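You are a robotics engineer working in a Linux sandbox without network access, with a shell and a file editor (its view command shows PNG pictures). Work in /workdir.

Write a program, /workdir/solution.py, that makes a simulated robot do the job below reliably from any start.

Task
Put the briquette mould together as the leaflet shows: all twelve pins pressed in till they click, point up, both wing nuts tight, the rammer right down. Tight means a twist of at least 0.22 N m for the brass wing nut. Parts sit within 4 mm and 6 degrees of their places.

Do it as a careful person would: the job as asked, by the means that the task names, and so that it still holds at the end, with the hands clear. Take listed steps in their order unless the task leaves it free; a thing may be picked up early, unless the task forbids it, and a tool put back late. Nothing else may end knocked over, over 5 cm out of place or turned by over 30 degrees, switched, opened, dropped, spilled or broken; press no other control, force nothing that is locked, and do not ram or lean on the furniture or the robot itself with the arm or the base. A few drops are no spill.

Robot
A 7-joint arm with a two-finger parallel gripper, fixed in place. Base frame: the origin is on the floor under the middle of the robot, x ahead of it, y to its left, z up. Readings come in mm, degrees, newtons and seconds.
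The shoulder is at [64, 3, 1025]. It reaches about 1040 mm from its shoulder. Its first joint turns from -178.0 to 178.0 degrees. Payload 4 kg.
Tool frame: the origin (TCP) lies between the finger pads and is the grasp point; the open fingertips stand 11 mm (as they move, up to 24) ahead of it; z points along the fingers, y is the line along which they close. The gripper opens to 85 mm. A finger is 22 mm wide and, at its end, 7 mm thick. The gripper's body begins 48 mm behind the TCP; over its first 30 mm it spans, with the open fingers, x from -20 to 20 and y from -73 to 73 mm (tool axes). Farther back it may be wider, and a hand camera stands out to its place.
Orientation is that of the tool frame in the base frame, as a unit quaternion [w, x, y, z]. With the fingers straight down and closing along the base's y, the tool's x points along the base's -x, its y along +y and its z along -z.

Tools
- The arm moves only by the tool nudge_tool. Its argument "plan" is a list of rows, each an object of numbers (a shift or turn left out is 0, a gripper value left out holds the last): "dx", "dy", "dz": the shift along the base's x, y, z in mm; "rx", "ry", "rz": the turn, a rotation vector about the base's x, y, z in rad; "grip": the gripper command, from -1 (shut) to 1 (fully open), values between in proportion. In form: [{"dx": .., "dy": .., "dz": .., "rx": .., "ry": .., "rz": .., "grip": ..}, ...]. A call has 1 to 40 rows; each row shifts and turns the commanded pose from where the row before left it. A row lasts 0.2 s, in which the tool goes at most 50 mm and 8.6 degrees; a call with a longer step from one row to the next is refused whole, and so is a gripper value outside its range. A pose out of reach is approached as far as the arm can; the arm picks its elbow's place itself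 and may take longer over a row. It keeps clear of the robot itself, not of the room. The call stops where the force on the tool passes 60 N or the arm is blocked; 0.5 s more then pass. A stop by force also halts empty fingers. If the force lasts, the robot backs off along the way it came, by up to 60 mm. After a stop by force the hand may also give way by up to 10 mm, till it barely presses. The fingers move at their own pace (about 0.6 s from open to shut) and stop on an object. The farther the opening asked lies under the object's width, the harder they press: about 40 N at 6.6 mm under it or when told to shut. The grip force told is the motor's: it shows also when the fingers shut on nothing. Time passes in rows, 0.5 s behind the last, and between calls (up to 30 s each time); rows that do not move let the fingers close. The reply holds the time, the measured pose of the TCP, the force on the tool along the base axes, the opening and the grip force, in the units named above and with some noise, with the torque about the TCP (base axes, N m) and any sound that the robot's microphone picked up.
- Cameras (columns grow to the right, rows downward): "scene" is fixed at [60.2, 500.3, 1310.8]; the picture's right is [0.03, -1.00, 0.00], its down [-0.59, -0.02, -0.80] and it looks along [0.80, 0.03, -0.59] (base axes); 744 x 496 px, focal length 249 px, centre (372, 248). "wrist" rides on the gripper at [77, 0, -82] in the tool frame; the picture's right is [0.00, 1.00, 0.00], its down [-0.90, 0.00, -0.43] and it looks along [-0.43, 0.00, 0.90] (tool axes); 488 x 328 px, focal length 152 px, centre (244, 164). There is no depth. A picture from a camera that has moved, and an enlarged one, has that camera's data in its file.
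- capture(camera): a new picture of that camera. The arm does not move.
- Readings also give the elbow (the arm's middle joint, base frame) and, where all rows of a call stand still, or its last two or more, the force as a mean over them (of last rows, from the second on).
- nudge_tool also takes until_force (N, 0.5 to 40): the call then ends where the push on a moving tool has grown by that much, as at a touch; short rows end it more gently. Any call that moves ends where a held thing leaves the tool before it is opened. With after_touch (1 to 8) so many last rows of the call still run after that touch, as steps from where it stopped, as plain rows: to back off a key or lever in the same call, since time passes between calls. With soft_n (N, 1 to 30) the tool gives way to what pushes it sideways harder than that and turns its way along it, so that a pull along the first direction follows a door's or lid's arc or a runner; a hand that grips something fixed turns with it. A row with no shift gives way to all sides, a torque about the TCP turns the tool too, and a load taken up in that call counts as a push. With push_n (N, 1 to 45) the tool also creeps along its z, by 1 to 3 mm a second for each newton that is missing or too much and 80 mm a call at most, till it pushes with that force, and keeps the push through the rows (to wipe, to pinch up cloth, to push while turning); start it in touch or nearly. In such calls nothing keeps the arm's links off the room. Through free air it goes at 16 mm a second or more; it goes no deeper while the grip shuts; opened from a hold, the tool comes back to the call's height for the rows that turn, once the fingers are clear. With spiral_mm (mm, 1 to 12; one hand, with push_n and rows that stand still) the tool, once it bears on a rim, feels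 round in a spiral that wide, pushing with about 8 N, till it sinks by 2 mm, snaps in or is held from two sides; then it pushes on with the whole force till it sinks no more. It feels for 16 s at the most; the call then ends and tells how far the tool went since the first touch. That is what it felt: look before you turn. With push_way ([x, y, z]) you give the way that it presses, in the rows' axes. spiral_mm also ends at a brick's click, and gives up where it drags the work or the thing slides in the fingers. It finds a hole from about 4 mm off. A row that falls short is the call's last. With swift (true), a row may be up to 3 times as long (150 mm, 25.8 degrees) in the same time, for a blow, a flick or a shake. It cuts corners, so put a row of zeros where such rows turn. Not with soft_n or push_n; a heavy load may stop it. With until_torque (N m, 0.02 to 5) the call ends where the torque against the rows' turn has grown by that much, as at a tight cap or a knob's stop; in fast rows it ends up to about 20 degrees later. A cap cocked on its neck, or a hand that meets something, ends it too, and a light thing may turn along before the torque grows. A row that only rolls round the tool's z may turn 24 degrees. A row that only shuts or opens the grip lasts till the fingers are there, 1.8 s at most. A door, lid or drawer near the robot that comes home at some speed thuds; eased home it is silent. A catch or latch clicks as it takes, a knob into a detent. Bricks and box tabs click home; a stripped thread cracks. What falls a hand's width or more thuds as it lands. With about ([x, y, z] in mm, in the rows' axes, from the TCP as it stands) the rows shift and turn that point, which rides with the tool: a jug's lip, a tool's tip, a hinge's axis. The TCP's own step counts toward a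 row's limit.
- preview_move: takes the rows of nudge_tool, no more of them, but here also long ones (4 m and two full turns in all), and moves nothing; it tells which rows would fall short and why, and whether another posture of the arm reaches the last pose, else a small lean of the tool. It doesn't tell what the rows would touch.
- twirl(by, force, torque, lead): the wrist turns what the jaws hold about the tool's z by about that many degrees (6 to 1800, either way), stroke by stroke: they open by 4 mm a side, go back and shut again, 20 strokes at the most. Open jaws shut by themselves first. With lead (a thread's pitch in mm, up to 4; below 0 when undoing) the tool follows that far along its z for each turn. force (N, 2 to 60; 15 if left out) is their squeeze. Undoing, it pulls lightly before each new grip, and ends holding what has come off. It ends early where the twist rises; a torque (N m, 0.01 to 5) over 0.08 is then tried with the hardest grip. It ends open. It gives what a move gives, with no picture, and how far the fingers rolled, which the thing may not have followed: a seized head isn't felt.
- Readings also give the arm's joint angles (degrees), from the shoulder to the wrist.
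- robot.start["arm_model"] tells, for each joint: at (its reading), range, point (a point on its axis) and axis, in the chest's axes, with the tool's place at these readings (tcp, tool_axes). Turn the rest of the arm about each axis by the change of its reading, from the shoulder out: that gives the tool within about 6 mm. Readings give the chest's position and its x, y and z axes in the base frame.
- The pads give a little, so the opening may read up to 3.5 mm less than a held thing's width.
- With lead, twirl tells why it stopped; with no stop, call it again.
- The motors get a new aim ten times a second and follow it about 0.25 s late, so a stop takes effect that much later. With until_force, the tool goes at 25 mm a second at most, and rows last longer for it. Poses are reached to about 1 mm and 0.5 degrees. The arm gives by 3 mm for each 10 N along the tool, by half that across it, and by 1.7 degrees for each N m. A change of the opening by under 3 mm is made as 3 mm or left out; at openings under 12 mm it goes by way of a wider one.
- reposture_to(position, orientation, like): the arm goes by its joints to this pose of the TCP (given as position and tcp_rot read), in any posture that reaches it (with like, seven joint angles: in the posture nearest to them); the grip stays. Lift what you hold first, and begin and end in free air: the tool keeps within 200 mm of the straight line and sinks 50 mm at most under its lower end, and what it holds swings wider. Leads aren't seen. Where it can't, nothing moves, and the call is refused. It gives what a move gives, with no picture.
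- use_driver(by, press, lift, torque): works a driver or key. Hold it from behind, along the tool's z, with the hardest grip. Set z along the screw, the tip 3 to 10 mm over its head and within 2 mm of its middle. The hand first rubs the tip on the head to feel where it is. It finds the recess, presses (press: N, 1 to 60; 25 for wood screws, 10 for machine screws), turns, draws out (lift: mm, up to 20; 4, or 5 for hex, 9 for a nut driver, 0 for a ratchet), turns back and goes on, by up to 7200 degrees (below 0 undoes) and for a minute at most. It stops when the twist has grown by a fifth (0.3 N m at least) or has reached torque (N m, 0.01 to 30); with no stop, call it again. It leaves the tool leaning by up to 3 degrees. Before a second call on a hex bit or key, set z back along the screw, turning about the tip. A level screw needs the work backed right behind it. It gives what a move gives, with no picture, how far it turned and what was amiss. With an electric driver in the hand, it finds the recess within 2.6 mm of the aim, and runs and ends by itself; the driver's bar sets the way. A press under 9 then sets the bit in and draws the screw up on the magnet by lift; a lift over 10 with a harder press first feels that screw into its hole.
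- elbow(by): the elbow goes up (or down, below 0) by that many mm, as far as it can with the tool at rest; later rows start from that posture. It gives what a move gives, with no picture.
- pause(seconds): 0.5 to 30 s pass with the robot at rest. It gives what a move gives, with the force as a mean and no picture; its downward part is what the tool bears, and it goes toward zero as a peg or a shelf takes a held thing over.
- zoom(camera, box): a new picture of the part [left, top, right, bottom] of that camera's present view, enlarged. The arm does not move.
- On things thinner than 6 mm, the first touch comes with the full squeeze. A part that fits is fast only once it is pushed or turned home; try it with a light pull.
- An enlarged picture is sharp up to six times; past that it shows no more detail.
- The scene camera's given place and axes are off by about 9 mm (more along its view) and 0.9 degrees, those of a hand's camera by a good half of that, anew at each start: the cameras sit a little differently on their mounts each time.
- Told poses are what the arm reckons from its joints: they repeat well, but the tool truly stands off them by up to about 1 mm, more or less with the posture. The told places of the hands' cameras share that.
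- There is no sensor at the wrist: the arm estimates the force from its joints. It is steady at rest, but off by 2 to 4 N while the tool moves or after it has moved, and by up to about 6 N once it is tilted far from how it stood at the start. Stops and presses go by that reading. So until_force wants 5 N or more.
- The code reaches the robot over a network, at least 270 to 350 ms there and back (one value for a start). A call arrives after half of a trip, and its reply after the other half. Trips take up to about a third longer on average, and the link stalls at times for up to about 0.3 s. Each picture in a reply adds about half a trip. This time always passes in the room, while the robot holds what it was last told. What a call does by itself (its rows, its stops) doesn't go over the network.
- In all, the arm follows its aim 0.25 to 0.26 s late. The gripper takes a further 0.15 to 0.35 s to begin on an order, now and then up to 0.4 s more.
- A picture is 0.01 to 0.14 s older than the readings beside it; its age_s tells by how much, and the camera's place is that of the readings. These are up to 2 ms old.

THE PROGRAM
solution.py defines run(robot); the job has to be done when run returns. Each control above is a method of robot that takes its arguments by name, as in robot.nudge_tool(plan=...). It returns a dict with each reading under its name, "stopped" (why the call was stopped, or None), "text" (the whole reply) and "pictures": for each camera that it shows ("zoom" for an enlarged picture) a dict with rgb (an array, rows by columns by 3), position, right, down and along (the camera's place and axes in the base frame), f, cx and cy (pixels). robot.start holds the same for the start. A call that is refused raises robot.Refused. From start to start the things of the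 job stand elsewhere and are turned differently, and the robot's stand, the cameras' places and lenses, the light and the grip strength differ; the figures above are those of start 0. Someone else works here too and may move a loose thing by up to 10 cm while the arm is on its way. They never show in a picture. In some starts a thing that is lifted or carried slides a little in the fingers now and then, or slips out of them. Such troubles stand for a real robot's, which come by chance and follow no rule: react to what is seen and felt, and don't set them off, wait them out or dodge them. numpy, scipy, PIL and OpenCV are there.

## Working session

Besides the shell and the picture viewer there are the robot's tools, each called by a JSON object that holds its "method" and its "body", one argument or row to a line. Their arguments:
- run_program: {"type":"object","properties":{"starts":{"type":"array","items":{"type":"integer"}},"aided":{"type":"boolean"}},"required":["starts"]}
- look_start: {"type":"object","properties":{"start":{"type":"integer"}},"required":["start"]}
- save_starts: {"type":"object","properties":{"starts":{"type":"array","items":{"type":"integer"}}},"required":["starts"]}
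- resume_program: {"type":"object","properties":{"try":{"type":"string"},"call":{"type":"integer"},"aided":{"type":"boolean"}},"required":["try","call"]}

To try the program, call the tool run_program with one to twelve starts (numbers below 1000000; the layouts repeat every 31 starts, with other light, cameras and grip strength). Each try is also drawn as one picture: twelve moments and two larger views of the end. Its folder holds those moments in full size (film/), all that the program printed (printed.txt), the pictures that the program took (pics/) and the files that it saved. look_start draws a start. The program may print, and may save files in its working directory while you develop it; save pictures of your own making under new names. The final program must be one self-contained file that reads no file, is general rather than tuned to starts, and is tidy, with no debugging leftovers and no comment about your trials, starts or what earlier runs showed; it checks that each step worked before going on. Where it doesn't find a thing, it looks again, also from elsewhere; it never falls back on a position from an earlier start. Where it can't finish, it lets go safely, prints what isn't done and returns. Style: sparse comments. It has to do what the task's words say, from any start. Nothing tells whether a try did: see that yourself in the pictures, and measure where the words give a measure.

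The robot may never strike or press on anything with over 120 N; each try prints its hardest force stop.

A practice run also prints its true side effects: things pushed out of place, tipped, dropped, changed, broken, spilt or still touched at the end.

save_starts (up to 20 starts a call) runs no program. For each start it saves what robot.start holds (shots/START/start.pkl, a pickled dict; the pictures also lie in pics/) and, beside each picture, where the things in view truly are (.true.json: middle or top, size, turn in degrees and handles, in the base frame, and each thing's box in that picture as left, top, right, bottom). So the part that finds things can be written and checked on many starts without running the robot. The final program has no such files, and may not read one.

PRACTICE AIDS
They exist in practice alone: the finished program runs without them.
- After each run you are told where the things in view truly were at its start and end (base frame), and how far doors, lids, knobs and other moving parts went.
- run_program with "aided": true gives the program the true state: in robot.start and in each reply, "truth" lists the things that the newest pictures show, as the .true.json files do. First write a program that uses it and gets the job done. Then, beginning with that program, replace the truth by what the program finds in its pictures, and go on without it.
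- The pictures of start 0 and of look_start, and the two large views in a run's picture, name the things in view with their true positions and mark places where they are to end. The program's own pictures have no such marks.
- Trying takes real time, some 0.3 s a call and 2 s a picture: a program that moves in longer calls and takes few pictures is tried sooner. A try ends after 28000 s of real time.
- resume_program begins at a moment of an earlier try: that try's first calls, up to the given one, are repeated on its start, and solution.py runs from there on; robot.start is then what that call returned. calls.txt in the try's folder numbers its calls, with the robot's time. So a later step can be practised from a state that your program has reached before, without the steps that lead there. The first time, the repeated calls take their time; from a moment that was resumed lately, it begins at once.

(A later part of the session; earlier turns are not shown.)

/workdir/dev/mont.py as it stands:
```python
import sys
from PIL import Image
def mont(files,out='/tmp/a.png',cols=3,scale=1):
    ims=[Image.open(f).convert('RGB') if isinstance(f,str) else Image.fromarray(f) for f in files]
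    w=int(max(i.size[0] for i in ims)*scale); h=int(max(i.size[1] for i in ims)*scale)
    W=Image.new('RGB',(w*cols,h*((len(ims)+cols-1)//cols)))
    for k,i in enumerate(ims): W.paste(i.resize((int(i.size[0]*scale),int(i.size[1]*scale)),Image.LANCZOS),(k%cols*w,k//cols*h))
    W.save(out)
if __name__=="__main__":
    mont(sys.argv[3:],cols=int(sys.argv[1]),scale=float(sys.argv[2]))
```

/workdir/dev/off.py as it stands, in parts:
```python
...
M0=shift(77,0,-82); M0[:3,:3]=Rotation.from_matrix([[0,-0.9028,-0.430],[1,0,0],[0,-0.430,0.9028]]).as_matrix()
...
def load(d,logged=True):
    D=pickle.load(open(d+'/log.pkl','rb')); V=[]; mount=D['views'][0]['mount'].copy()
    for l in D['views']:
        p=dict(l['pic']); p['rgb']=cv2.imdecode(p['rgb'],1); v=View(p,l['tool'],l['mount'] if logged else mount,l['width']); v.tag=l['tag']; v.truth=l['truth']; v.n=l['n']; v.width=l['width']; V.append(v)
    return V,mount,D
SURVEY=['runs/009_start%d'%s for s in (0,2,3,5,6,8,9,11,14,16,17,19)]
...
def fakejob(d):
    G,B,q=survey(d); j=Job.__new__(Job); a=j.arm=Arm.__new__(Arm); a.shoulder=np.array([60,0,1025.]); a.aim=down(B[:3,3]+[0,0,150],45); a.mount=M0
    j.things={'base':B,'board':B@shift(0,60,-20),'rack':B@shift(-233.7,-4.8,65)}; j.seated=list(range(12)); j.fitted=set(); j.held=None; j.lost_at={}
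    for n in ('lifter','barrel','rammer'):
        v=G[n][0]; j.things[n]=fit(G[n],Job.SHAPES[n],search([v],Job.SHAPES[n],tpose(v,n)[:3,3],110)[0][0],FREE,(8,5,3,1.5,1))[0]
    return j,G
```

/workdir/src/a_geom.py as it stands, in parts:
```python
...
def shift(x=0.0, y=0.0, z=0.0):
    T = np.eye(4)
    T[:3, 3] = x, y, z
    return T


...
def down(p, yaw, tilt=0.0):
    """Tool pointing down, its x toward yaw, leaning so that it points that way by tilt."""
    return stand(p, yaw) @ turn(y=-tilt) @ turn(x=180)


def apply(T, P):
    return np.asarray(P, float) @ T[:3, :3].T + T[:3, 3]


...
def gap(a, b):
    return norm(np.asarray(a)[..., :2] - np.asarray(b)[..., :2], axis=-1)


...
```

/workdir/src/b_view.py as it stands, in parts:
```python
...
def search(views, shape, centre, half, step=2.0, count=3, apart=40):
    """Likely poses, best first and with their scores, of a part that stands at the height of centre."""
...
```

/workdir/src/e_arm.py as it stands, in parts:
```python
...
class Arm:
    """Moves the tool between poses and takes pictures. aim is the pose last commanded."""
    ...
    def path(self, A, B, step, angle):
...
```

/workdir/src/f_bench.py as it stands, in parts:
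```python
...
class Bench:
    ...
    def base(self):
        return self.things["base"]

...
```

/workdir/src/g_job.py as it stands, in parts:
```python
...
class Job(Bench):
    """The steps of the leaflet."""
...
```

```bash
cd /workdir; sed -n 1,330p src/g_job.py
```

```text
ASIDE = polar(np.repeat([0.0, 2.0, 0.0, 4.0], [1, 6, 1, 6]), np.arange(0, 840, 60))


class Job(Bench):
    """The steps of the leaflet."""
    SHAPES = {"lifter": lifter_shape(), "barrel": barrel_shape(), "rammer": rammer_shape()}

    # ---- finding the parts

    def survey(self):
        """Finds the board, and roughly what stands on it."""
        places = [self.on_base(x, 70, -BASE_THICK) for x in (-260, 20, 300)]
        views = [self.view(p, 900, 0, -12, 190, 0) for p in places]
        guess = self.base @ shift(0, 60, -BASE_THICK)
        T, share = fit(views, board_shape(), guess, (30, 30, 0.05, 0.02, 0.02, 30), (20, 10, 5, 3, 2))
        note('board', between(guess, T), share)  # dev
        self.things["board"] = stand(T[:3, 3], yaw_of(T)) if share > 0.5 else guess
        for name, shape in self.SHAPES.items():
            found = [f for v, p in zip(views, places) for f in self.guesses(name, v, p, 260)]
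            if found:
                self.things[name] = max(found, key=lambda f: f[1])[0]
                note('survey', name, pp(self.things[name]), max(f[1] for f in found), truth(name))  # dev
        return True

    def guesses(self, name, view, place, half):
        others = [T[:3, 3] for other, T in self.things.items() if other != name and other in self.SHAPES]
        return [(T, score) for T, score in search([view], self.SHAPES[name], np.r_[place[:2], self.level(-BASE_THICK)], half)
                if score > 0.25 and all(gap(T[:3, 3], p) > 40 for p in others)]

    def places(self, name, likely):
        """Where to look for a part: where it was lost or is likely to be, then all over the board."""
        first = ([self.lost_at.pop(name)] if name in self.lost_at else []) + [likely]
        spots = [self.on_base(x, y) for y in (40, 190, -80) for x in (-380, -190, 0, 190, 380)]
        return [np.r_[p[:2], self.level(-BASE_THICK)] for p in first + sorted(spots, key=lambda p: gap(p, first[0]))]

    def measure(self, name, guess):
        """The part's pose from two close views, and the share of its edges that match."""
        shape, middle = self.SHAPES[name], apply(guess, [0, 0, 0.6 * self.SHAPES[name].level + 15 * (name == "rammer")])
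        views = [self.view(middle, 108, side, 16, 125, 0) for side in (-50, 50)]
        level = fit(views, shape, stand(guess[:3, 3], yaw_of(guess)), LEVEL, (8, 5, 3, 1.5, 1))
        best = fit(views, shape, guess, FREE, (8, 5, 3, 1.5, 1))
        for lean in polar(9.0, np.arange(0, 360, 60)) if max(best[1], level[1]) < 0.65 else ():
            best = max(best, fit(views, shape, moved(guess, np.r_[0, 0, 0, lean]), FREE, (10, 6, 4, 3, 1.5, 1)), key=lambda f: f[1])
        return level if level[1] > best[1] - 0.06 else best

    def locate(self, name):
        for place in self.places(name, self.things.get(name, self.base)[:3, 3]):
            for guess, score in self.guesses(name, self.view(place, 190, 0, -5, 150, 0), place, 190)[:2]:
                T, share = self.measure(name, guess)
                note('locate', name, score, pp(T), share, truth(name))  # dev
                if share > 0.46:
                    self.things[name] = T
                    return T
        raise Trouble(f"the {name} was not found")

    def keep_base(self):
        """With a part in the hand, makes sure of where the base is."""
        arm, (name, held) = self.arm, self.held
        view = arm.look(self.on_base(0, 0), 115)
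        for P in self.bulk(name, arm.pose @ held):
            view.hide(P)
        if not self.see_base(view):
            self.let_go()
            self.follow_base()
            raise Snag("the base has moved")

    def follow_base(self):
        for side in (0, 40, -40):
            if self.see_base(self.view(self.on_base(0, 0), 115, side, 0, 135, 0)):
                return
            for T in self.base_in(self.arm.look(), self.on_base(0, 0), 200, 2.5, (0,))[:1]:
                self.things["base"] = T @ turn(z=180 * (abs(wrap(yaw_of(T) - yaw_of(self.base))) > 90))
        raise Trouble("the base was lost from sight")

    def hover(self, shape, goal):
        """Carries the part there, and looks how it sits in the fingers and where the base is."""
        self.see_held(shape)
        self.carry(goal)
        self.see_held(shape)
        self.keep_base()

    def see_held(self, shape):
        arm, (name, held) = self.arm, self.held
        known = arm.pose @ held
        T, share = fit([self.look_at(name, known)], shape, known, (5, 5, 3, 5, 5, 10), (8, 5, 3, 1.5, 1))
        note('held', name, between(known, T), share, pp(T), truth(name, T[:3, 3], 70))  # dev
        if share > 0.5:
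            self.held = name, inv(arm.pose) @ T
        return share > 0.5

    def slip_on(self, shape, seat, clear, stops):
        """Lowers the held part over the pins to its seat on the base, looking again at each height in stops."""
        for aside in ((0, 0), (1.5, 0), (-1.5, 0), (0, 1.5), (0, -1.5)):
            self.hover(shape, self.base @ shift(z=clear) @ seat)
            for height in stops:
                left = self.lower(self.base @ shift(*aside, height) @ seat, 10, 0 if height else 10)
                note('slip on', self.held[0], height, left, self.arm.reply['force'], truth(self.held[0]))  # dev
                if left > 8:
                    break
                if height == stops[-1]:
                    return
                self.see_held(shape)
        raise Snag(f"the {self.held[0]} does not go down")

    def check_seat(self, name, seat, presses):
        """Looks whether the part lies on its seat, and presses it down at those points of it if it sits high."""
        for last in (False, False, True):
            T, share = self.measure(name, self.base @ seat)
            off = between(self.base @ seat, T)
            note('seat', name, off, share, truth(name))  # dev
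            if share > 0.45 and norm(off[:3]) < 3.5 and norm(off[3:]) < 4:
                self.things[name] = self.base @ seat
                self.fitted.add(name)
                return True
            for p in () if last else presses:
                self.press_on(apply(self.base @ seat, p) + 45 * UP)
            self.follow_base()
        self.things[name] = T
        return False

    def attempt(self, step, tries=10):
        """Repeats a step till it says that it has worked."""
        why = "it did not work after several tries"
        for _ in range(tries):
            try:
                if step():
                    return
            except Snag as snag:
                why = str(snag)
                note('SNAG', why)  # dev
                self.let_go()
        raise Trouble(why)

    # ---- the pins

    def find_pins(self):
        for x, y in ((-230, 0), (230, 0), (-200, 130), (200, 130), (0, 160)):
            place = self.on_base(x, y, PIN_LENGTH - BASE_THICK)
            rack, score = find_rack(self.view(place, 125, 0, -12, STUD_TOP + 55), place, 170)
            note('rack', pp(rack), score)  # dev
            if score > 0.33:
                self.things["rack"] = rack
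                for tip in apply(rack, RACK):
                    self.add_pin(stand(tip - PIN_LENGTH * UP))
                return True
        raise Trouble("the pins were not found")

    def loose_pins(self):
        return [name for name in self.things if name.startswith("pin")]

    def add_pin(self, T):
        self.things[next(f"pin {k}" for k in range(99) if f"pin {k}" not in self.things)] = T

    def is_new_pin(self, T):
        known = [self.things[name] for name in self.loose_pins()]
        known += [self.base @ shift(*HOLES[k] - PIN_DEPTH * UP) for k in self.seated]
        known += [self.base @ shift(x, 0, STUD_TOP - PIN_LENGTH) for x in (-STUD_AT, STUD_AT)]
        return all(off_pin(K, apply(T, [0, 0, 75 if lean_of(T) < 30 else 42])) > 8 for K in known)

    def measure_pin(self, rough):
        """The pose of the pin that stands or lies about there, or None."""
        standing = lean_of(rough) < 30
        middle = apply(rough, [0, 0, 62 if standing else PIN_LENGTH / 2])
        views = [self.view(middle, 45 if standing else 62, side, lean, 115, 0) for side, lean in ((-60, 22), (0, -8), (60, 22))]
        if standing:
            T, share = fit_standing_pin(views, apply(rough, PIN_LENGTH * UP))
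        else:
            ground = Relief(middle, self.level(-BASE_THICK - BOARD_THICK), [self.bulk(name)[0] for name in ("board", "rack", "base")])
            T, share = fit_lying_pin(views, ground, middle, heading(rough[:, 2]))
        note('measure pin', standing, share, T is not None and (apply(T, [0, 0, 42.5]).round(1), round(lean_of(T))), truth('pin', middle, 22))  # dev
        return T if share > (0.58 if standing else 0.4) else None

    def recount_pins(self, everywhere):
        """Looks for pins till all twelve are accounted for."""
        places = self.places("pin", self.base[:3, 3])
        places.insert(1, np.r_[self.things["rack"][:2, 3], places[0][2]])
        for place in places if everywhere else places[:3]:
            if not self.pins_missing():
                return
            views = [self.view(place, 135, side, lean, STUD_TOP + 55, 0) for side, lean in ((0, -12), (-45, 8), (45, 8))]
            for rough in filter(self.is_new_pin, spot_pins(views, place, 135)):
                if lean_of(rough) < 30 and fit_standing_pin(views, apply(rough, PIN_LENGTH * UP))[1] < 0.62:
                    continue
                if self.pins_missing() and (T := self.measure_pin(rough)) is not None and self.is_new_pin(T):
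                    self.add_pin(T)

    def pins_missing(self):
        return len(self.loose_pins()) + len(self.seated) < len(HOLES)

    def right_pin(self, name):
        """Stands the pin on the board where the hand can take it from above, or else lays it there flat end away."""
        rough = self.things.pop(name)
        self.lost_at["pin"], T = rough[:3, 3], self.measure_pin(rough)
        if T is None:
            return
        relief, self.things[name], points = self.relief(), T, skin(PIN.pieces, 2.0)
        rolls = (0, -8, 8, -15, 15) if lean_of(T) > 30 else range(0, 180, 20)
        grasps = [g for z in (14, 28, 42, 54, 66) for roll in rolls for g in pinches(
            apply(T, points[abs(points[:, 2] - z) < 10]), apply(T, z * UP), (T @ turn(z=roll))[:3, 1], 12.0, relief, 0.03 * abs(z - 50))]
        spot = self.free_spot(name, 48, self.on_base(-60, 115), 0)
        grasp, goal, _ = self.choose(name, grasps, [stand(spot, a) for a in range(0, 360, 15)])
        if grasp is None:
            away = self.arm.azimuth(spot) + 180 + np.array([0, 25, -25, 50, -50])
            grasp, goal, _ = self.choose(name, grasps, [stand(spot + 6 * UP, a) @ turn(y=90) @ shift(z=-PIN_LENGTH / 2) for a in away])
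        note('right pin', name, grasp and (round(tilt_of(grasp.tool)), round(grasp.cost, 1), round(lean_of(goal)), apply(inv(self.base), spot).round()))  # dev
        if grasp is None:
            self.put_off[name] = len(self.seated)
        elif self.take(name, grasp, PIN):
            self.set_down(goal)

    def hole_yaw(self, k):
        """The fingers close along the ring of holes; the pin sits in them toward its middle."""
        inward = heading(self.on_base(0, 0) - apply(self.base, HOLES[k]))
        facing = abs(wrap(inward - self.arm.azimuth(self.on_base(0, 0)))) < 90
        return (inward, 4.0) if facing else (inward + 180, -4.0)

    def take_pin(self, name, k):
        """Takes a standing pin by its top, in the way that suits the hole. False if the pin is not yet in the hand."""
        arm, relief, known = self.arm, self.relief(name), self.things[name]
        top = known @ stand(PIN_LENGTH * UP, -yaw_of(known))
        yaw, offset = self.hole_yaw(k)

        def grasp(above=0.0):
            return top @ down([0, 0, above - PIN_GRIP], yaw, tilt) @ shift(-offset, 0, -tip_ahead(12))
        ways = [(0, yaw + a) for a in (0, 30, -30, 60, -60, 90, -90)] + [(t, arm.azimuth(top[:3, 3])) for t in (6, 10, 14)]
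        for tilt, yaw in ways if lean_of(known) < 30 else ():
            if self.can_reach(grasp(), 80) and relief.clearance(grasp(), 12, 26) > 0.5:
                break
        else:
            self.right_pin(name)
            return False
        self.travel(grasp(PIN_GRIP + 32), 26)
        view = arm.look(apply(top, -15 * UP), 25)
        top, share = fit([view], standing_pin_shape(), top, (9, 9, 0.05, 0.5, 0.5, 0.01), (3, 2, 1, 0.7))
        note('pin', name, top[:3, 3] - apply(known, 85 * UP), lean_of(top), share, 'tilt', tilt)  # dev
        self.lost_at["pin"] = self.things.pop(name)[:3, 3]
        if share < 0.45:
            return False
        arm.move(grasp(), step=25, still=1)
        if not 8 < arm.grip(0) < 14:
            arm.grip(26)
            arm.rise(PIN_GRIP + 30)
            return False
        H = inv(arm.pose) @ top @ shift(z=-PIN_LENGTH)
        self.held = name, shift(H[0, 3], 0, H[2, 3]) @ turn(y=heading(-H[[2, 0], 2])) @ turn(x=180)
        self.held_width = arm.width
        arm.move(shift(*28 * top[:3, 2]) @ arm.aim, step=14)
        self.check_hold()
        return True

    def set_pin(self, k):
        """Brings the held pin in from the side, low over the base, and presses it into the hole."""
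        arm, corner = self.arm, np.sign(HOLES[k])

        def over(height, aside=(0, 0)):
            return stand(apply(self.base, HOLES[k] + np.r_[aside[:2], height]), self.hole_yaw(k)[0])
        side = np.sign(apply(inv(self.base), arm.aim[:3, 3])[0])
        lane = [self.on_base(side * 125, corner[1] * 45), self.on_base(side * 60, corner[1] * 45)]
        around = [self.on_base(x * side, corner[1] * 66) for x in (30, -25)]
        self.carry(over(26, 27 * corner), [(), lane, lane + around, lane[1:], lane[1:] + around])
        if not self.see_base():
            self.carry(over(PIN_LENGTH + 20))
            self.keep_base()
            self.carry(over(26, 27 * corner))
        rim = PIN_DEPTH
        for aside in ASIDE:
            left = self.lower(over(-PIN_DEPTH, aside), 12, 10)
            note('in', k, left, arm.heard, arm.reply['force'])  # dev
            clicked, rim, z = arm.clicked, max(rim, left), arm.pose[2, 3]
            if clicked or left < rim - 4:
                clicked |= self.push(22, 13)
                self.check_hold()
                if clicked or left + arm.pose[2, 3] - z < rim - 8:
                    break
            arm.move(shift(z=16) @ arm.aim, step=10, still=1)
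        else:
            raise Snag("a pin did not find its hole")
        arm.grip(16.5)
        self.held = None
        arm.rise(PIN_GRIP + 30)
        if clicked:
            self.seated.append(k)
        return clicked or self.press_home(k)

    def press_home(self, k):
        """Presses on the point of the pin that stands in the hole."""
        arm, hole = self.arm, apply(self.base, HOLES[k])
        self.travel(down(hole + (PIN_LENGTH + 32) * UP, self.hole_yaw(k)[0]), 0)
        arm.touch(30, 6)
        clicked = arm.clicked | self.push(34, 26)
        top = arm.pose[2, 3] - tip_ahead(0) - self.level(PIN_LENGTH - PIN_DEPTH)
        arm.rise(45)
        note('home', k, clicked, top)  # dev
        if clicked or abs(top) < 1.5:
            self.seated.append(k)
        else:
            self.lost_at["pin"] = hole
        return k in self.seated

    def push(self, depth, force):
        """Presses straight down, making up for the way that the arm bends. True at a click."""
        arm = self.arm
        arm.move(shift(*polar(-0.11 * depth, arm.azimuth(arm.aim[:3, 3]), -depth)) @ arm.aim, step=4, until_force=force)
        note('push', arm.heard, between(arm.aim, arm.pose), apply(inv(self.base), arm.pose[:3, 3]), arm.reply['force'])  # dev
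        return arm.clicked

    def fit_pin(self, k):
        self.recount_pins(everywhere=False)
        for name in self.loose_pins():
            for free in set(range(len(HOLES))) - set(self.seated):
                T = self.things.get(name)
                if T is not None and lean_of(T) < 8 and gap(T[:3, 3], apply(self.base, HOLES[free])) < 4 and T[2, 3] < self.level(-3):
                    del self.things[name]
                    self.press_home(free)
        if k in self.seated:
            return True
        if not self.next_pin():
            self.recount_pins(everywhere=True)
        if not self.next_pin():
            raise Trouble("a pin is missing or out of the fingers' reach")
        return self.take_pin(self.next_pin(), k) and self.set_pin(k)

    def next_pin(self):
        """Pins that are in the way on the base come first, then those that stand, then those that lie."""
        def rank(name):
            T = self.things[name]
            x, y, _ = apply(inv(self.base) @ T, PIN_LENGTH / 2 * UP)
            in_rack = min(gap(apply(self.things["rack"], RACK), T[:3, 3])) < 4
```

```bash
cd /workdir; sed -n 331,640p src/g_job.py
```

```text
            group = 0 if abs(x) < 110 and abs(y) < 75 else 3 if lean_of(T) > 30 else 2 if in_rack else 1
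            return group, gap(T[:3, 3], self.arm.shoulder) + gap(T[:3, 3], self.base[:3, 3])
        return min((name for name in self.loose_pins() if self.put_off.get(name) != len(self.seated)), key=rank, default=None)

    def press_pins(self):
        for k in [0, 1, 2, 3] + sorted(range(4, 12), key=lambda k: -gap(apply(self.base, HOLES[k]), self.arm.shoulder)):
            self.attempt(lambda: self.fit_pin(k), 16)
        return True

    # ---- the lifter

    def fit_lifter(self):
        shape = self.SHAPES["lifter"]
        self.follow_base()
        T = self.locate("lifter")
        grasps = [Grasp(T @ down([0, y, POST_TOP - depth], yaw, tilt) @ shift(z=-tip_ahead(15)), 15, 30,
                        2 * abs(np.sin(np.radians(yaw))) - 0.1 * depth)
                  for y in (-POST_AT, POST_AT) for yaw in range(0, 360, 15) for tilt in range(0, 50, 8) for depth in (26, 22, 18)]
        seats = [self.base @ turn(z=a) for a in (0, 180)]
        grasp, goal, _ = self.choose("lifter", grasps, [shift(z=10) @ S for S in seats], (40, 85), self.bulk("lifter")[:2])
        if grasp is None:
            raise Trouble("the lifter cannot be reached")
        seat = inv(self.base) @ shift(z=-10) @ goal
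        note('grasp', apply(inv(T), grasp.tool[:3, 3]), yaw_of(inv(T) @ grasp.tool), tilt_of(grasp.tool))  # dev
        if not self.take("lifter", grasp, shape):
            return False
        self.slip_on(shape, seat, PIN_LENGTH + 5, (10,))
        self.release(8, 75)
        return self.check_seat("lifter", seat, [(0, y, POST_TOP) for y in (-POST_AT, POST_AT)])

    # ---- the barrel

    def wall_grasps(self, T, angles, tilts, depths):
        """Grasps of the wall, with the part of the pads that is below the rim centred on it."""
        pad = box(np.linspace(-11, 11, 12), (0,), -np.arange(37.0))
        for tilt in tilts:
            for depth in depths:
                tip = down([0, 0, -depth], 0, tilt)
                below = apply(tip, pad)[apply(tip, pad)[:, 2] < 0, 0]
                if apply(tip, [-14, 0, -42])[2] > 3:
                    tool = shift(-(below.min() + below.max()) / 2) @ tip @ shift(z=-tip_ahead(3))
                    for a, flip in [(a, flip) for a in angles for flip in (-90, 90)]:
                        yield Grasp(T @ stand(polar(BARREL_WALL - 0.4, a, BARREL_HIGH), a + flip) @ tool, 3.5, 20, -0.15 * depth)

    def fit_barrel(self):
        shape = self.SHAPES["barrel"]
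        self.follow_base()
        T = self.locate("barrel")
        seats = [self.base @ shift(z=LIFTER_THICK) @ turn(z=a) for a in (0, 180)]
        grasp, goal, _ = self.choose("barrel", list(self.wall_grasps(T, (-90, 90), (0, 8, 16), (17, 14))),
                                     [shift(z=8) @ S for S in seats], (40, 80))
        if grasp is None:
            return self.fetch_barrel(T)
        seat = inv(self.base) @ shift(z=-8) @ goal
        note('grasp', apply(inv(T), grasp.tool[:3, 3]), yaw_of(inv(T) @ grasp.tool), tilt_of(grasp.tool))  # dev
        if not self.take("barrel", grasp, shape):
            return False
        self.slip_on(shape, seat, PIN_LENGTH, (30, 0))
        self.release(7, 45)
        return self.check_seat("barrel", seat, [(0, y, BARREL_HIGH) for y in (-BARREL_WALL, BARREL_WALL)])

    def fetch_barrel(self, T):
        """Stands the barrel nearer, where the hand can take it from straight above."""
        spot = self.free_spot("barrel", 62, self.on_base(200, -40))
        goals = [stand(spot, yaw_of(self.base) + a) for a in (0, 180, 30, 210, -30, 150)]
        goals = [G for G in goals if self.relief("barrel").above(np.concatenate(self.bulk("barrel", shift(z=1) @ G))) > 0]
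        grasps = list(self.wall_grasps(T, [a for a in range(0, 360, 10) if 25 < a % 180 < 155], range(0, 66, 5), (20, 16, 12, 9, 6)))
        grasp, goal, _ = self.choose("barrel", grasps, goals, (40, 30), self.bulk("barrel")[1:])
        if grasp is None:
            raise Trouble("the barrel cannot be reached")
        note('grasp', apply(inv(T), grasp.tool[:3, 3]), yaw_of(inv(T) @ grasp.tool), tilt_of(grasp.tool), 'to', pp(inv(self.base) @ goal))  # dev
        if self.take("barrel", grasp, self.SHAPES["barrel"]):
            self.see_held(self.SHAPES["barrel"])
            self.set_down(goal)
        return False

    # ---- the wing nuts

    def measure_nut(self, name, near):
        """True if a nut other than the one already known lies there."""
        above = max(105, near[2] - self.level() + 45)
        for ways in (((-60, 25), (0, -8), (60, 25)), ((-90, 12), (-20, 20), (35, 10))):
            T, share = find_nut([self.view(near, 36, side, lean, above, 0) for side, lean in ways], near)
            note('nut', name, near, share, T is not None and (pp(inv(self.base) @ T), T[2, :3].round(2)), truth('nut', near))  # dev
            if not 0.25 < share < 0.65:
                break
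            near = np.r_[apply(T, NUT_MIDDLE)[:2], near[2]]
        if share > 0.6 and all(norm(apply(T, NUT_MIDDLE) - p) > 9 for p in self.nuts()):
            self.things[name] = T
        return name in self.things

    def nuts(self):
        return [apply(T, NUT_MIDDLE) for name, T in self.things.items() if name.startswith("nut")]

    def locate_nut(self, name):
        near = self.on_base(370, -50)
        if name in self.things:
            near = apply(self.things.pop(name), NUT_MIDDLE)
            if self.measure_nut(name, near):
                return True
        tried = []
        for place in self.places("nut", near):
            for p in sorted(spot_nuts(self.view(place, 150, 0, -5, 150, 0), place[2] + 6), key=lambda p: gap(p, place)):
                fresh = all(gap(p, q) > 18 for q in tried + self.nuts())
                if fresh and abs(apply(inv(self.things["board"]), p)[1]) < 270 and gap(p, self.arm.shoulder) < 980:
                    tried.append(p)
                    if self.measure_nut(name, p):
                        return True
        return False

    def nut_grasps(self, name, most_askew):
        T, relief, points, grasps = self.things[name], self.relief(name), skin(NUT_PIECES), []
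        for met, axis, askew in nut_holds(points):
            side = met @ axis
            middle = met.mean(0) + ((side.min() + side.max()) / 2 - side.mean()) * axis
            if askew <= most_askew and abs(T[2, :3] @ axis) < 0.75:
                grasps += pinches(apply(T, points), apply(T, middle), T[:3, :3] @ axis, np.ptp(side), relief, 0.08 * askew)
        return grasps

    def lying_goals(self, name, spot, upright):
        """Ways to lay the nut at the spot with the same side up, and what it would cost to stand it up from each."""
        T = self.things[name]
        roll = 180 - np.copysign(90 - np.copysign(17, T[2, 0]), T[2, 1])
        goals = [stand(spot + HUB_RADIUS * UP, a) @ turn(y=90) @ turn(z=roll) @ shift(*-NUT_MIDDLE) for a in range(0, 360, 15)]
        self.things[name], costs = goals[0], []
        grasps = self.nut_grasps(name, 0)
        for G in goals:
            self.things[name] = G
            turned = [Grasp(G @ inv(goals[0]) @ g.tool, g.width, g.opening, g.cost) for g in grasps]
            costs.append(min(self.choose(name, turned, upright[::2])[2], 6))
        self.things[name] = T
        return goals, list(ndimage.uniform_filter1d(np.array(costs, float) - min(costs), 3, mode="wrap"))

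    def right_nut(self, name):
        """Stands the nut on its hub near the robot, or else lays it there so that this can be done next."""
        T, spot = self.things[name], self.free_spot(name, 50, self.on_base(175, -50))
        upright = [stand(spot, a) for a in range(0, 360, 15)]
        grasp, goal, cost = self.choose(name, self.nut_grasps(name, 20), upright)
        note('upright', grasp and (round(grasp.width), round(grasp.cost, 1), round(tilt_of(grasp.tool)), round(tilt_of(goal @ inv(T) @ grasp.tool))), cost)  # dev
        if cost > -1.5:
            goals, costs = self.lying_goals(name, spot, upright)
            other = self.choose(name, self.nut_grasps(name, 50), goals, costs=costs)
            grasp, goal, cost = other if other[2] < cost - 2 else (grasp, goal, cost)
            note('flat', grasp and (round(grasp.width), round(grasp.cost, 1), round(tilt_of(grasp.tool)), round(tilt_of(goal @ inv(T) @ grasp.tool))), cost)  # dev
        if grasp is None:
            raise Trouble("a wing nut cannot be reached")
        if self.take(name, grasp, NUT):
            self.see_held(NUT)
            self.set_down(goal)

    def find_nuts(self):
        for name in ("nut 0", "nut 1"):
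            if name not in self.things:
                self.locate_nut(name)
        return True

    def fit_nut(self, name, x):
        """Takes an upright nut by its hub and runs it down the stud at x."""
        if not self.locate_nut(name):
            raise Trouble("a wing nut was not found")
        T = self.things[name]
        if gap(T[:3, 3], self.on_base(x, 0)) < 5 and T[2, 3] > self.level(NUT_SEAT - 3):
            return self.go_to_nut(name, x) and self.run_down(name, x)
        grasps = [Grasp(stand(T[:3, 3], yaw_of(T)) @ down([0, 0, 3], a) @ shift(z=-tip_ahead(16.6)), 16.6, 30) for a in (0, 180)]
        stud = self.on_base(x, 0, STUD_TOP + 5)
        grasp = self.choose(name, grasps, [stand(stud, a) for a in range(0, 360, 60)])[0] if lean_of(T) < 8 else None
        if grasp is None:
            self.right_nut(name)
            return False
        self.things[name] = stand(T[:3, 3], yaw_of(T))
        if not self.take(name, grasp, NUT):
            return False
        self.start_nut(x)
        return self.run_down(name, x)

    def twist(self, axis, by, step, still=2, **stops):
        """Turns the hand about the stud, following its thread. True if it was stopped."""
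        arm, angles = self.arm, np.linspace(0, by, int(abs(by) / step) + 2)[1:]
        poses = [stand(axis + PITCH * a / 360 * UP, a) @ shift(*-axis) @ arm.aim for a in angles]
        return arm.run(poses + poses[-1:] * still, **stops)

    def start_nut(self, x):
        """Sets the held nut on the stud and turns it till a light pull shows that the thread has it."""
        arm = self.arm
        yaw = arm.azimuth(self.on_base(x, 0)) + 90 + yaw_of(arm.pose @ self.held[1]) - arm.roll_of(arm.pose)
        self.carry(stand(self.on_base(x, 0, STUD_TOP + 12), yaw))
        self.keep_base()
        for aside in ASIDE:
            goal = stand(self.on_base(x, 0, STUD_TOP) + aside, yaw)
            left = self.lower(goal, 6, 14)
            self.twist(self.on_base(x, 0), -179, 12, until_torque=0.6)
            low, before = arm.aim, arm.pose[2, 3]
            held = arm.move(shift(z=12) @ low, step=1.5, until_force=7)
            note('stud', left, held, arm.pose[2, 3] - before, arm.reply['force'], arm.width)  # dev
            self.check_hold()
            if held:
                arm.move(low, still=1)
                name, held = self.held
                self.things[name], self.held = arm.pose @ held, None
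                return
            arm.move(shift(z=10) @ goal @ inv(self.held[1]), still=1)
        raise Snag("a wing nut does not take the thread")

    def see_nut(self, name, axis):
        """Measures the height and turn of the nut on its stud. False if it is not there."""
        known = stand(np.r_[axis[:2], self.things[name][2, 3]], yaw_of(self.things[name]))
        view, best = self.arm.look(known[:3, 3] + NUT_MIDDLE, 30), (known, 0.0)
        for a in (0, 30, -30, 60, -60, 90):
            if best[1] < 0.75:
                best = max(best, fit([view], NUT, known @ turn(z=a), (0.5, 0.5, 5, 0.5, 0.5, 10), (3, 2, 1, 1)), key=lambda f: f[1])
        self.things[name] = stand(np.r_[axis[:2], best[0][2, 3]], yaw_of(best[0]))
        note('on stud', best[0][2, 3] - self.level(), best[1], between(known, best[0])[[0, 1, 5]], self.arm.reply['moment'][2])  # dev
        return best[1] > 0.45

    def go_to_nut(self, name, x):
        self.follow_base()
        axis, T = self.on_base(x, 0), self.things[name]
        az = self.arm.azimuth(axis)
        self.travel(down(np.r_[axis[:2], T[2, 3] + 35], az + wrap(yaw_of(T) - az, 180)), 50)
        return True

    def stroke(self, name, axis, most, step):
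        """Takes the hub of the nut on its stud and turns it down by that much at most. Returns the turn, and if it was stopped."""
        arm, T, az = self.arm, self.things[name], self.arm.azimuth(axis)
        roll = 70 + wrap(yaw_of(T) - az - 70, 180)
        back, goal = arm.roll_of(arm.aim) - az - roll, down(T[:3, 3] + (3 + tip_ahead(16.6)) * UP, az + roll)
        rolls = [arm.aim @ turn(z=a) for a in np.linspace(0, back, int(abs(back) / 23) + 2)[1:]]
        arm.run(rolls + arm.path(rolls[-1], goal, 15, 5) + [goal])
        arm.grip(0)
        stopped = self.twist(axis, -min(most, 100 + roll), step, until_torque=0.55)
        by = az + roll - arm.roll_of(arm.pose)
        self.things[name] = T @ stand(-PITCH * by / 360 * UP, -by)
        return by, stopped

    def open_on_nut(self, name, axis):
        self.arm.grip(50)
        self.arm.settle()
        if not self.see_nut(name, axis):
            raise Snag("a wing nut was not seen on its stud")
        return self.things[name][2, 3] - self.level(NUT_SEAT)

    def run_down(self, name, x):
        """Turns the nut till it is just over the barrel's ear. Tightened by itself, it would cock the barrel."""
        axis, heights = self.on_base(x, 0), np.zeros(0)
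        for _ in range(30):
            heights = np.r_[heights[-6:], self.open_on_nut(name, axis)]
            left = (np.median(heights) - 0.3) / PITCH * 360
            by, stopped = self.stroke(name, axis, min(left, 179), 12) if left > 25 else (0, True)
            heights -= PITCH * by / 360
            if stopped:
                self.arm.grip(50)
                self.arm.rise(45)
                return True
        raise Trouble("a wing nut does not run down its stud")

    def tighten(self, name, x):
        self.go_to_nut(name, x)
        arm, axis, idle = self.arm, self.on_base(x, 0), [self.arm.reply["moment"][2]]
        for _ in range(12):
            self.open_on_nut(name, axis)
            idle.append(arm.reply["moment"][2])
            stopped = self.stroke(name, axis, 179, 8)[1]
            held = inv(arm.pose) @ self.things[name]
            tight = (stopped or arm.reply["moment"][2] - np.mean(idle) > 0.4) and self.ease_home(axis, np.mean(idle))
            self.things[name] = arm.pose @ held
            if tight:
                self.twist(axis, 3, 3)
                if self.open_on_nut(name, axis) < 1.8:
                    arm.rise(45)
                    return True
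        raise Trouble("a wing nut does not get tight on the barrel's ear")

    def ease_home(self, axis, idle):
        """Turns on in small steps. True once the twist is well above what is asked, False if it stays slack."""
        twists, tight = [], False
        while len(twists) < 15:
            self.twist(axis, -4, 5, 4)
            twists.append(self.arm.reply["moment"][2] - idle)
            tight = twists[-1] > 0.9 or np.sum(twists[-2:]) > 2 * 0.62
            if tight or len(twists) > 2 and np.mean(twists[-3:]) < 0.25:
                break
        note('tighten', np.array(twists) * 10, self.arm.width, self.arm.heard, truth('nut', axis), truth('barrel'))  # dev
        return tight

    # ---- the rammer

    def fit_rammer(self):
        shape = self.SHAPES["rammer"]
        self.follow_base()
        T = self.locate("rammer")
        grasps = [Grasp(T @ down([0, 0, KNOB_AT], yaw, tilt) @ shift(z=10 - tip_ahead(34)), 34, 56)
                  for yaw in range(0, 360, 10) for tilt in range(0, 66, 5)]
        seats = [self.base @ shift(z=LIFTER_THICK) @ turn(z=a) for a in range(0, 360, 90)]
        grasp, goal, _ = self.choose("rammer", grasps, seats, (60, 110))
        if grasp is None:
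            raise Trouble("the rammer cannot be reached")
        seat = inv(self.base) @ goal
        note('grasp', apply(inv(T), grasp.tool[:3, 3]), yaw_of(inv(T) @ grasp.tool), tilt_of(grasp.tool))  # dev
        if not self.take("rammer", grasp, shape):
            return False
        self.slip_on(shape, seat, STUD_TOP + 22, (0,))
        self.release(16, 45)
        top = self.press_on(apply(self.things["rammer"], RAMMER_HIGH * UP), 12) - self.level(LIFTER_THICK + RAMMER_HIGH)
        note('knob', top, truth('rammer'))  # dev
        return top < 3
```

```bash
cd /workdir; cat dev/wrap.py dev/off.py dev/ed.py dev/d2.py; cat dev/rep.py; nproc; free -g
```

```text
# ---- dev only
import pickle,traceback
np.set_printoptions(precision=1,suppress=True,linewidth=200)
LOG=[];TXT=[];STATE={}
def note(*a): TXT.append('[%d %.0f] '%(Spy.n,Spy.t)+' '.join(str(np.round(x,2)) if isinstance(x,(float,np.ndarray)) else str(x) for x in a))
class Spy:
    n=0;t=0;truth=None;calls=[]
    def __init__(s,rb): s.rb=rb; s.start=rb.start; s.Refused=rb.Refused; Spy.truth=rb.start.get('truth')
    def __getattr__(s,name):
        def f(**kw):
            r=getattr(s.rb,name)(**kw); Spy.n+=1; Spy.t=r.get('time_s',Spy.t); Spy.truth=r.get('truth',Spy.truth)
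            Spy.calls.append((Spy.n,name,kw,{k:v for k,v in r.items() if k!='pictures'})); return r
        return f
_vi=View.__init__
_look=Arm.look
def look(s,*a,**k):
    keep={}
    def vi(v,pic,*b,**c): keep['pic']=pic; _vi(v,pic,*b,**c)
    View.__init__=vi; v=_look(s,*a,**k); View.__init__=_vi
    import sys; fr=sys._getframe(1); tag=STATE.pop('tag',None) or fr.f_code.co_name+'/'+fr.f_back.f_code.co_name
    p=dict(keep['pic']); p['rgb']=cv2.imencode('.png',p['rgb'])[1]
    LOG.append(dict(n=Spy.n,tag=tag,pic=p,tool=v.tool,width=s.width,mount=s.mount.copy(),truth=Spy.truth)); STATE['mount']=s.mount
    return v
Arm.look=look
def pp(T): return '%s y%.1f l%.1f'%(T[:3,3].round(1),yaw_of(T),lean_of(T))
def truth(name,near=None,r=60): return [(t['centre'],t['yaw'],t['tilt']) for t in Spy.truth or [] if name in t['name'] and (near is None or gap(t['centre'],near)<r)]
def guarded(body,robot):
    try: body(Spy(robot))
    except Exception: note(traceback.format_exc()); print(traceback.format_exc()[-250:])
    finally:
        pickle.dump(dict(views=LOG,calls=Spy.calls,state=STATE),open('log.pkl','wb')); open('notes.txt','w').write('\n'.join(TXT)+'\n')
import copy,base64
def checkpoint(j,label):
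    a={k:v for k,v in j.arm.__dict__.items() if k not in('robot','run')}; a['reply']={k:v for k,v in a['reply'].items() if k not in('pictures','truth')}
    a['wide']=dict(a['wide'],rgb=a['wide']['rgb'][:,:,:1]*0)
    STATE.setdefault('cp',{})[label]=(Spy.n,copy.deepcopy((a,{k:v for k,v in j.__dict__.items() if k not in('robot','arm')}))); note('== checkpoint',label)
def restore(robot):
    import zlib
    n,(a,d)=pickle.loads(zlib.decompress(base64.b64decode(RESUME))); j=Job.__new__(Job); j.__dict__.update(d); j.robot=robot
    j.arm=Arm.__new__(Arm); j.arm.__dict__.update(a); j.arm.robot=robot; j.arm.wide['rgb']=np.repeat(a['wide']['rgb'],3,2); Spy.n=n; return j
# offline helpers: loads the sources, turns old logs into Views
import sys,glob,pickle,numpy as np,cv2
sys.path.insert(0,'/workdir/dev')
from mont import mont
np.set_printoptions(precision=2,suppress=True,linewidth=200)
for _f in sorted(glob.glob('/workdir/src/[a-y]_*.py')): exec(compile(open(_f).read(),_f,'exec'))
M0=shift(77,0,-82); M0[:3,:3]=Rotation.from_matrix([[0,-0.9028,-0.430],[1,0,0],[0,-0.430,0.9028]]).as_matrix()
def oldviews(f):
    L=pickle.load(open(f,'rb')); mount=M0.copy(); out=[]
    for l in L:
        v=View(l['pic']); tool=v.told@inv(M0); b=tool[:3,3]-l['r']['position']; out.append((l,tool,b))
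    b=np.mean([o[2] for o in out],0); V=[]
    for l,tool,_ in out:
        tool[:3,3]-=b; v=View(l['pic'],tool,mount,l['r']['gripper_width']); v.tag=l['tag']; v.truth=l['z'].get('truth'); V.append(v)
    return V,mount
def draw(v,shape=None,T=None,k=2,span=None):
    im=cv2.resize(np.clip(v.rgb*(0.6+0.4*v.free[...,None]),0,255).astype(np.uint8),None,fx=k,fy=k,interpolation=cv2.INTER_CUBIC)
    if shape is not None:
        P=shape.seen_from(apply(inv(T),v.eye))[0]
        for u in v.project(apply(T,P)): cv2.circle(im,tuple(np.clip(((u+.5)*k-.5)*16,-1e6,1e6).astype(int)),18,(255,0,255),-1,cv2.LINE_AA,4)
    return im
def ortho(v,T,half,ppm=4,grid=10):
    g=(np.arange(int(2*half*ppm))+.5)/ppm-half; U,W=np.meshgrid(g,-g)
    o=np.clip(v.sample(v.rgb,v.project(apply(T,np.stack([U,W,0*U],-1)))),0,255).astype(np.uint8).copy()
    for a in range(-int(half)//grid*grid,int(half)+1,grid):
        for b in range(-int(half)//grid*grid,int(half)+1,grid): cv2.circle(o,(int((a+half)*ppm),int((half-b)*ppm)),2 if a%(5*grid)==0 and b%(5*grid)==0 else 1,(255,0,255),-1)
    return o
def tr(v,name): return [t for t in v.truth if name in t['name']]
def pp(T): return '%s yaw %.1f lean %.1f'%(T[:3,3].round(2),yaw_of(T),lean_of(T))
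def load(d,logged=True):
    D=pickle.load(open(d+'/log.pkl','rb')); V=[]; mount=D['views'][0]['mount'].copy()
    for l in D['views']:
        p=dict(l['pic']); p['rgb']=cv2.imdecode(p['rgb'],1); v=View(p,l['tool'],l['mount'] if logged else mount,l['width']); v.tag=l['tag']; v.truth=l['truth']; v.n=l['n']; v.width=l['width']; V.append(v)
    return V,mount,D
SURVEY=['runs/009_start%d'%s for s in (0,2,3,5,6,8,9,11,14,16,17,19)]
def survey(d):
    V,mount,D=load(d,False); C=[v for v in V if v.tag=='cal']; T=D['state']['B']; sh=base_shape()
    T,q=calibrate(C,sh,T,mount); dz=D['state']['touch']-tip_ahead(0)-T[2,3]; mount[2,3]-=dz; T[2,3]+=dz
    C+=[v for v in V if v.tag in('over','area','rack')][:4]; T,q=calibrate(C,sh,T,mount)
    dz=D['state']['touch']-tip_ahead(0)-T[2,3]; mount[2,3]-=dz; T[2,3]+=dz
    G={}
    for v in V: G.setdefault(v.tag,[]).append(v)
    return G,T,q
def tpose(v,name,z=747):
    t=tr(v,name)[0]; return stand(t['centre'][:2]+[z],t['yaw'])
def note(*a): print('   ',*[np.round(x,1) if isinstance(x,(float,np.ndarray)) else x for x in a])
def truth(*a): return ''
def fakejob(d):
    G,B,q=survey(d); j=Job.__new__(Job); a=j.arm=Arm.__new__(Arm); a.shoulder=np.array([60,0,1025.]); a.aim=down(B[:3,3]+[0,0,150],45); a.mount=M0
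    j.things={'base':B,'board':B@shift(0,60,-20),'rack':B@shift(-233.7,-4.8,65)}; j.seated=list(range(12)); j.fitted=set(); j.held=None; j.lost_at={}
    for n in ('lifter','barrel','rammer'):
        v=G[n][0]; j.things[n]=fit(G[n],Job.SHAPES[n],search([v],Job.SHAPES[n],tpose(v,n)[:3,3],110)[0][0],FREE,(8,5,3,1.5,1))[0]
    return j,G
def sub(f,a,b):
    f='/workdir/src/'+[x for x in __import__('os').listdir('/workdir/src') if x.startswith(f)][0]
    s=open(f).read(); assert s.count(a)==1,(f,s.count(a),a); open(f,'w').write(s.replace(a,b))
def cut(f,a,z,b):
    """replaces from a up to (not including) z"""
    f='/workdir/src/'+[x for x in __import__('os').listdir('/workdir/src') if x.startswith(f)][0]
    s=open(f).read(); assert s.count(a)==1,(f,s.count(a),a); i=s.index(a); k=s.index(z,i+1) if z else len(s); open(f,'w').write(s[:i]+b+s[k:])
def sabotage(j,p,seed,kinds=('pin',)):
    """drops held things now and then"""
    arm=j.arm; rng=np.random.default_rng(seed); run0=arm.run
    def run(poses,width=None,**kw):
        if j.held and j.held[0].split()[0] in kinds and not kw and width is None and len(poses)>6 and rng.random()<p:
            m=int(rng.uniform(0,1)*(len(poses)-3))
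            if m: run0(poses[:m])
            run0(poses[m:m+3],j.held_width+10); arm.grip(0); note('SABOTAGE',m,len(poses)); arm.reply['stopped']='left the tool'; return True
        return run0(poses,width,**kw)
    arm.run=run
def body(robot):
    j=Job(robot); arm=j.arm; j.find_base(); j.calibrate(); j.survey(); checkpoint(j,'survey')
    sabotage(j,0.3,int(abs(j.base[0,3])))
    j.press_pins(); checkpoint(j,'pins')
def run(robot): guarded(body,robot)
# rep.py RUN... : the unusual events and the end state
import sys,pickle,re,numpy as np
for d in sys.argv[1:]:
    print('=====',d); L=open(d+'/notes.txt').read().split('\n')
    for l in L:
        if re.search(r'SNAG|DROP|SABOT|Trace|Error|home|measure pin|right pin',l): print(l[:170])
    cp=[re.match(r'\[(\d+) (\d+)\] == checkpoint (\d+)',l) for l in L]; print('steps',' '.join('%s:%s'%(m[3],m[1]) for m in cp if m))
    print(' | '.join(re.sub(r'\[\d+ \d+\] tighten ','',l).split('[(')[0].replace('  ',' ')[:60] for l in L if '] tighten' in l))
    print('stud',[l.split()[3:5] for l in L if '] stud' in l],'slip',[l.split()[6] for l in L if '] slip on' in l],'knob',[l.split()[3] for l in L if '] knob' in l],'ins',sum('] in ' in l for l in L))
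    D=pickle.load(open(d+'/log.pkl','rb')); last={}
    for n,name,kw,r in D['calls']:
        for t in r.get('truth') or []:
            if 'nut' in t['name'] and t['centre'][2]>840: last[(round(t['centre'][0]/40),round(t['centre'][1]/40))]=(n,t['centre'])
    print('nuts',list(last.values()),'max force',max(np.linalg.norm(c[3].get('force',0)) for c in D['calls']).round(),'heard',{str(c[3].get('heard'))[:40] for c in D['calls']})
2
               total        used        free      shared  buff/cache   available
Mem:               3           0           3           0           0           3
Swap:              0           0           0
```

```bash
cd /workdir; sed -i "s/j.held=None; j.lost_at={}/j.held=None; j.lost_at={}; j.put_off={}/" dev/off.py
cat > /tmp/k1.py <<'E'
exec(open('/workdir/dev/off.py').read())
import time,os
class Stop(Exception): pass
def mk(d):
    f='/tmp/fj_'+d.split('/')[-1]+'.pkl'
    if os.path.exists(f):
        th=pickle.load(open(f,'rb')); j=Job.__new__(Job); a=j.arm=Arm.__new__(Arm); a.shoulder=np.array([60,0,1025.]); a.aim=down(th['base'][:3,3]+[0,0,150],45); a.mount=M0
        j.things=th; j.seated=list(range(12)); j.fitted=set(); j.held=None; j.lost_at={}; j.put_off={}
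        return j
    j,G=fakejob(d); pickle.dump(j.things,open(f,'wb')); return j
if __name__=='__main__':
  for d in SURVEY:
    j=mk(d); print(d, 'r',gap(j.base[:3,3],j.arm.shoulder).round())
    j.follow_base=lambda:None; j.locate=lambda n:j.things[n]
    def take(name,g,shape): raise Stop()
    j.take=take
    for n,f in (('lifter',j.fit_lifter),('barrel',j.fit_barrel),('rammer',j.fit_rammer)):
        t=time.time()
        try: f()
        except Stop: pass
        except Trouble as e: print('   FAIL',n,e)
        if n=='lifter': j.things[n]=j.base.copy()
        if n=='barrel': j.things[n]=j.base@shift(z=4.5)
        print('      t %.1f'%(time.time()-t))
E
python /tmp/k1.py 2>&1 | paste -sd' ' | sed 's/runs/\nruns/g' | tr -s ' '
```

```text
runs/009_start0 r 643.0 grasp [-0. 74.3 38.6] -165.0 0.2 t 0.1 grasp [-37.4 37.8 74.1] -130.0 34.7 to [200. -40. -20.] yaw -180.0 lean 0.0 t 0.3 grasp [ -5.1 -4.3 113.6] 40.0 29.8 t 0.1 
runs/009_start2 r 589.0 grasp [ 0. 74.3 38.6] -165.0 0.1 t 0.1 grasp [-38. 37.2 77.1] -130.0 20.1 to [200. -40. -20.] yaw -180.0 lean 0.0 t 0.2 grasp [ -2.3 0.4 115.2] -10.0 9.6 t 0.0 
runs/009_start3 r 544.0 grasp [ 0. 74.3 38.6] -165.0 0.4 t 0.1 grasp [-43.8 30.1 77.1] -120.0 19.8 to [200. -40. -20.] yaw -180.0 lean 0.0 t 0.2 grasp [ -0.4 -1.1 115.3] 70.0 5.2 t 0.0 
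runs/009_start5 r 638.0 grasp [ 0. 74.3 38.6] -165.0 0.2 t 0.1 grasp [30.3 43.8 74.1] -40.0 35.1 to [200. -40. -20.] yaw 150.0 lean 0.0 t 0.3 grasp [ -5.6 1. 114.1] -10.0 24.5 t 0.0 
runs/009_start6 r 538.0 grasp [-0. 74.3 42.6] -0.0 0.2 t 0.1 grasp [-4. 53. 80.6] -0.0 16.0 t 0.0 grasp [ -2.3 0.4 115.2] -10.0 9.9 t 0.0 
runs/009_start8 r 652.0 grasp [ -3.4 -74.3 42.4] 0.0 7.8 t 0.1 grasp [-36.2 39.3 79.1] -130.0 55.0 to [200. -40. -20.] yaw 180.0 lean 0.0 t 0.3 grasp [ -4.9 2.8 114.1] -30.0 24.4 t 0.0 
runs/009_start9 r 588.0 grasp [ 0. 74.3 38.6] -165.0 0.8 t 0.1 grasp [-38. 37.2 77.1] -130.0 19.9 to [200. -40. -20.] yaw 180.0 lean 0.0 t 0.2 grasp [ -4.6 0. 114.5] 0.0 19.9 t 0.0 
runs/009_start11 r 539.0 grasp [-0. 74.3 42.6] 0.0 0.4 t 0.1 grasp [-30.9 43.2 77.1] -140.0 20.2 to [200. -40. -20.] yaw -150.0 lean 0.0 t 0.2 grasp [ -2.3 -0. 115.2] -0.0 9.8 t 0.0 
runs/009_start14 r 538.0 grasp [ 0. 74.3 42.6] 0.0 0.3 t 0.1 grasp [ 2.2 53. 81.3] 180.0 8.1 t 0.0 grasp [ -2.3 -0. 115.2] 0.0 9.9 t 0.0 
runs/009_start16 r 590.0 grasp [ 0. 74.3 42.6] 180.0 0.6 t 0.1 grasp [ 4. 53. 80.6] 180.0 15.9 t 0.0 grasp [ -3.3 -5.8 113.6] 60.0 29.7 t 0.1 
runs/009_start17 r 539.0 grasp [ 0. 74.3 42.6] -0.0 0.2 t 0.1 grasp [-4. 53. 80.6] -0.0 16.1 t 0.0 grasp [ -2.3 0.4 115.2] -10.0 9.8 t 0.0 
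runs/009_start19 r 652.0 grasp [ 0. 74.3 38.6] -165.0 0.2 t 0.1 grasp [-37.7 37.5 72.8] -130.0 39.7 to [200. -40. -20.] yaw 180.0 lean 0.0 t 0.3 grasp [-10.1 -1.8 110.6] 10.0 39.3 t 0.1
```

```bash
cd /workdir; ls runs; cat > /tmp/k2.py <<'E'
exec(open('/workdir/dev/off.py').read())
import re,os
for d in sorted(glob.glob('/workdir/runs/0[12]*_start*')):
    if not os.path.exists(d+'/notes.txt'): continue
    L=open(d+'/notes.txt').read().split('\n')
    if not any('DROP' in l for l in L): continue
    D=pickle.load(open(d+'/log.pkl','rb')); 
    cp=D['state'].get('cp',{})
    if not cp: continue
    B=list(cp.values())[-1][1][1]['things']['base']
    for i,l in enumerate(L):
        if 'DROP' in l:
            m=re.match(r'\[(\d+) \d+\] DROP (\w+ ?\d*) +\[(.*?)\]',l); p=np.array(m[3].split(),float)
            sab='SABOT' in L[i-1]
            nxt=[x for x in L[i+1:i+14] if 'measure pin' in x][:1]
            s=''
            if nxt and m[2].startswith('pin'):
                mm=re.search(r'measure pin (\w+) ([\d.]+) \(array\(\[(.*?)\]\), (\d+)',nxt[0])
                if mm: s='-> %s lean %s share %s'%(apply(inv(B),np.array(mm[3].split(','),float)).round(),mm[4],mm[2])
            print(d[-11:],m[1],m[2],'S' if sab else '',apply(inv(B),p).round(),s)
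E
python /tmp/k2.py
```

```text
002_start0
003_start0
004_start0
005_start0
006_start0
007_start0
008_start1
008_start15
008_start16
008_start19
008_start4
008_start8
009_start0
009_start11
009_start14
009_start16
009_start17
009_start19
009_start2
009_start3
009_start5
009_start6
009_start8
009_start9
010_start0
010_start13
010_start5
010_start7
011_start0
012_start13
012_start7
013_start7
014_start7
015_start7
016_start7
017_start7
018_start7
019_start7
020_start1
020_start2
020_start3
020_start4
021_start0
021_start6
021_start9
022_start0
022_start4
023_start4
024_start4
025_start1
025_start2
025_start3
025_start5
025_start6
025_start8
/011_start0 46 pin 1  [-171.   -2.   89.] 
/011_start0 53 pin 5  [-70.  44.  98.] 
/011_start0 59 pin 4  [-214.    2.   89.] 
/021_start0 48 pin 1 S [-40.  38. 109.] -> [-37.  36.  42.] lean 0 share 0.88
/021_start0 99 pin 4 S [-164.  -18.   93.] -> [-212.   -5.   22.] lean 0 share 0.9
/021_start6 36 pin 2 S [ 41.  41. 109.] -> [ 19. -13.  32.] lean 9 share 0.27
/021_start6 122 pin 1 S [-40.  41. 109.] -> [-32.  38.  42.] lean 0 share 0.86
/021_start6 173 pin 5 S [-120.  -50.   98.] -> [-41. -14.  18.] lean 9 share 0.29
/021_start6 236 pin 8 S [-90.  38.  97.] -> [-11.  35.  20.] lean 7 share 0.21
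/021_start6 351 pin 11 S [-64.  41. 110.] -> [-107.   42.   22.] lean 0 share 0.9
/021_start9 108 pin 3 S [ 64.  41. 108.] -> [33. 20. 23.] lean 13 share 0.39
/021_start9 159 pin 0 S [-66.  75. 104.] -> [-48. 118. -13.] lean 90 share 0.6
/021_start9 228 pin 9 S [-52. -46.  98.] -> [-111.  -25.   23.] lean 1 share 0.79
/025_start1 563 rammer  [-158.  148.  119.] 
/025_start1 577 rammer  [-207.  198.  122.] 
/025_start3 69 pin 4  [-209.   -7.   90.] -> [-212.   -6.   23.] lean 1 share 0.83
/025_start3 172 pin 10  [-83. -44.  98.] -> [-128.  -25.    4.] lean 86 share 0.65
/025_start5 82 pin 0  [ 42.  64. 107.] -> [20. 30.  6.] lean 90 share 0.6
/025_start5 546 pin 6  [-256.   47.   90.] -> [-256.   45.   22.] lean 0 share 0.92
/025_start5 577 pin 3  [-256.   47.   90.] -> [-257.   45.   22.] lean 0 share 0.84
/025_start5 928 pin 4  [284. -41. 127.] 
/025_start8 119 pin 4  [-188.   34.  107.] -> [-141.   37.   22.] lean 0 share 0.81
/025_start8 138 pin 1  [ 41.  58. 110.] -> [34. 49. 43.] lean 0 share 0.85
/025_start8 156 pin 1  [ 34.  50. 111.] -> [-212.  -55.   22.] lean 0 share 0.85
/025_start8 241 pin 1  [-222.   28.  132.] -> [-263.   22.   39.] lean 0 share 0.89
```

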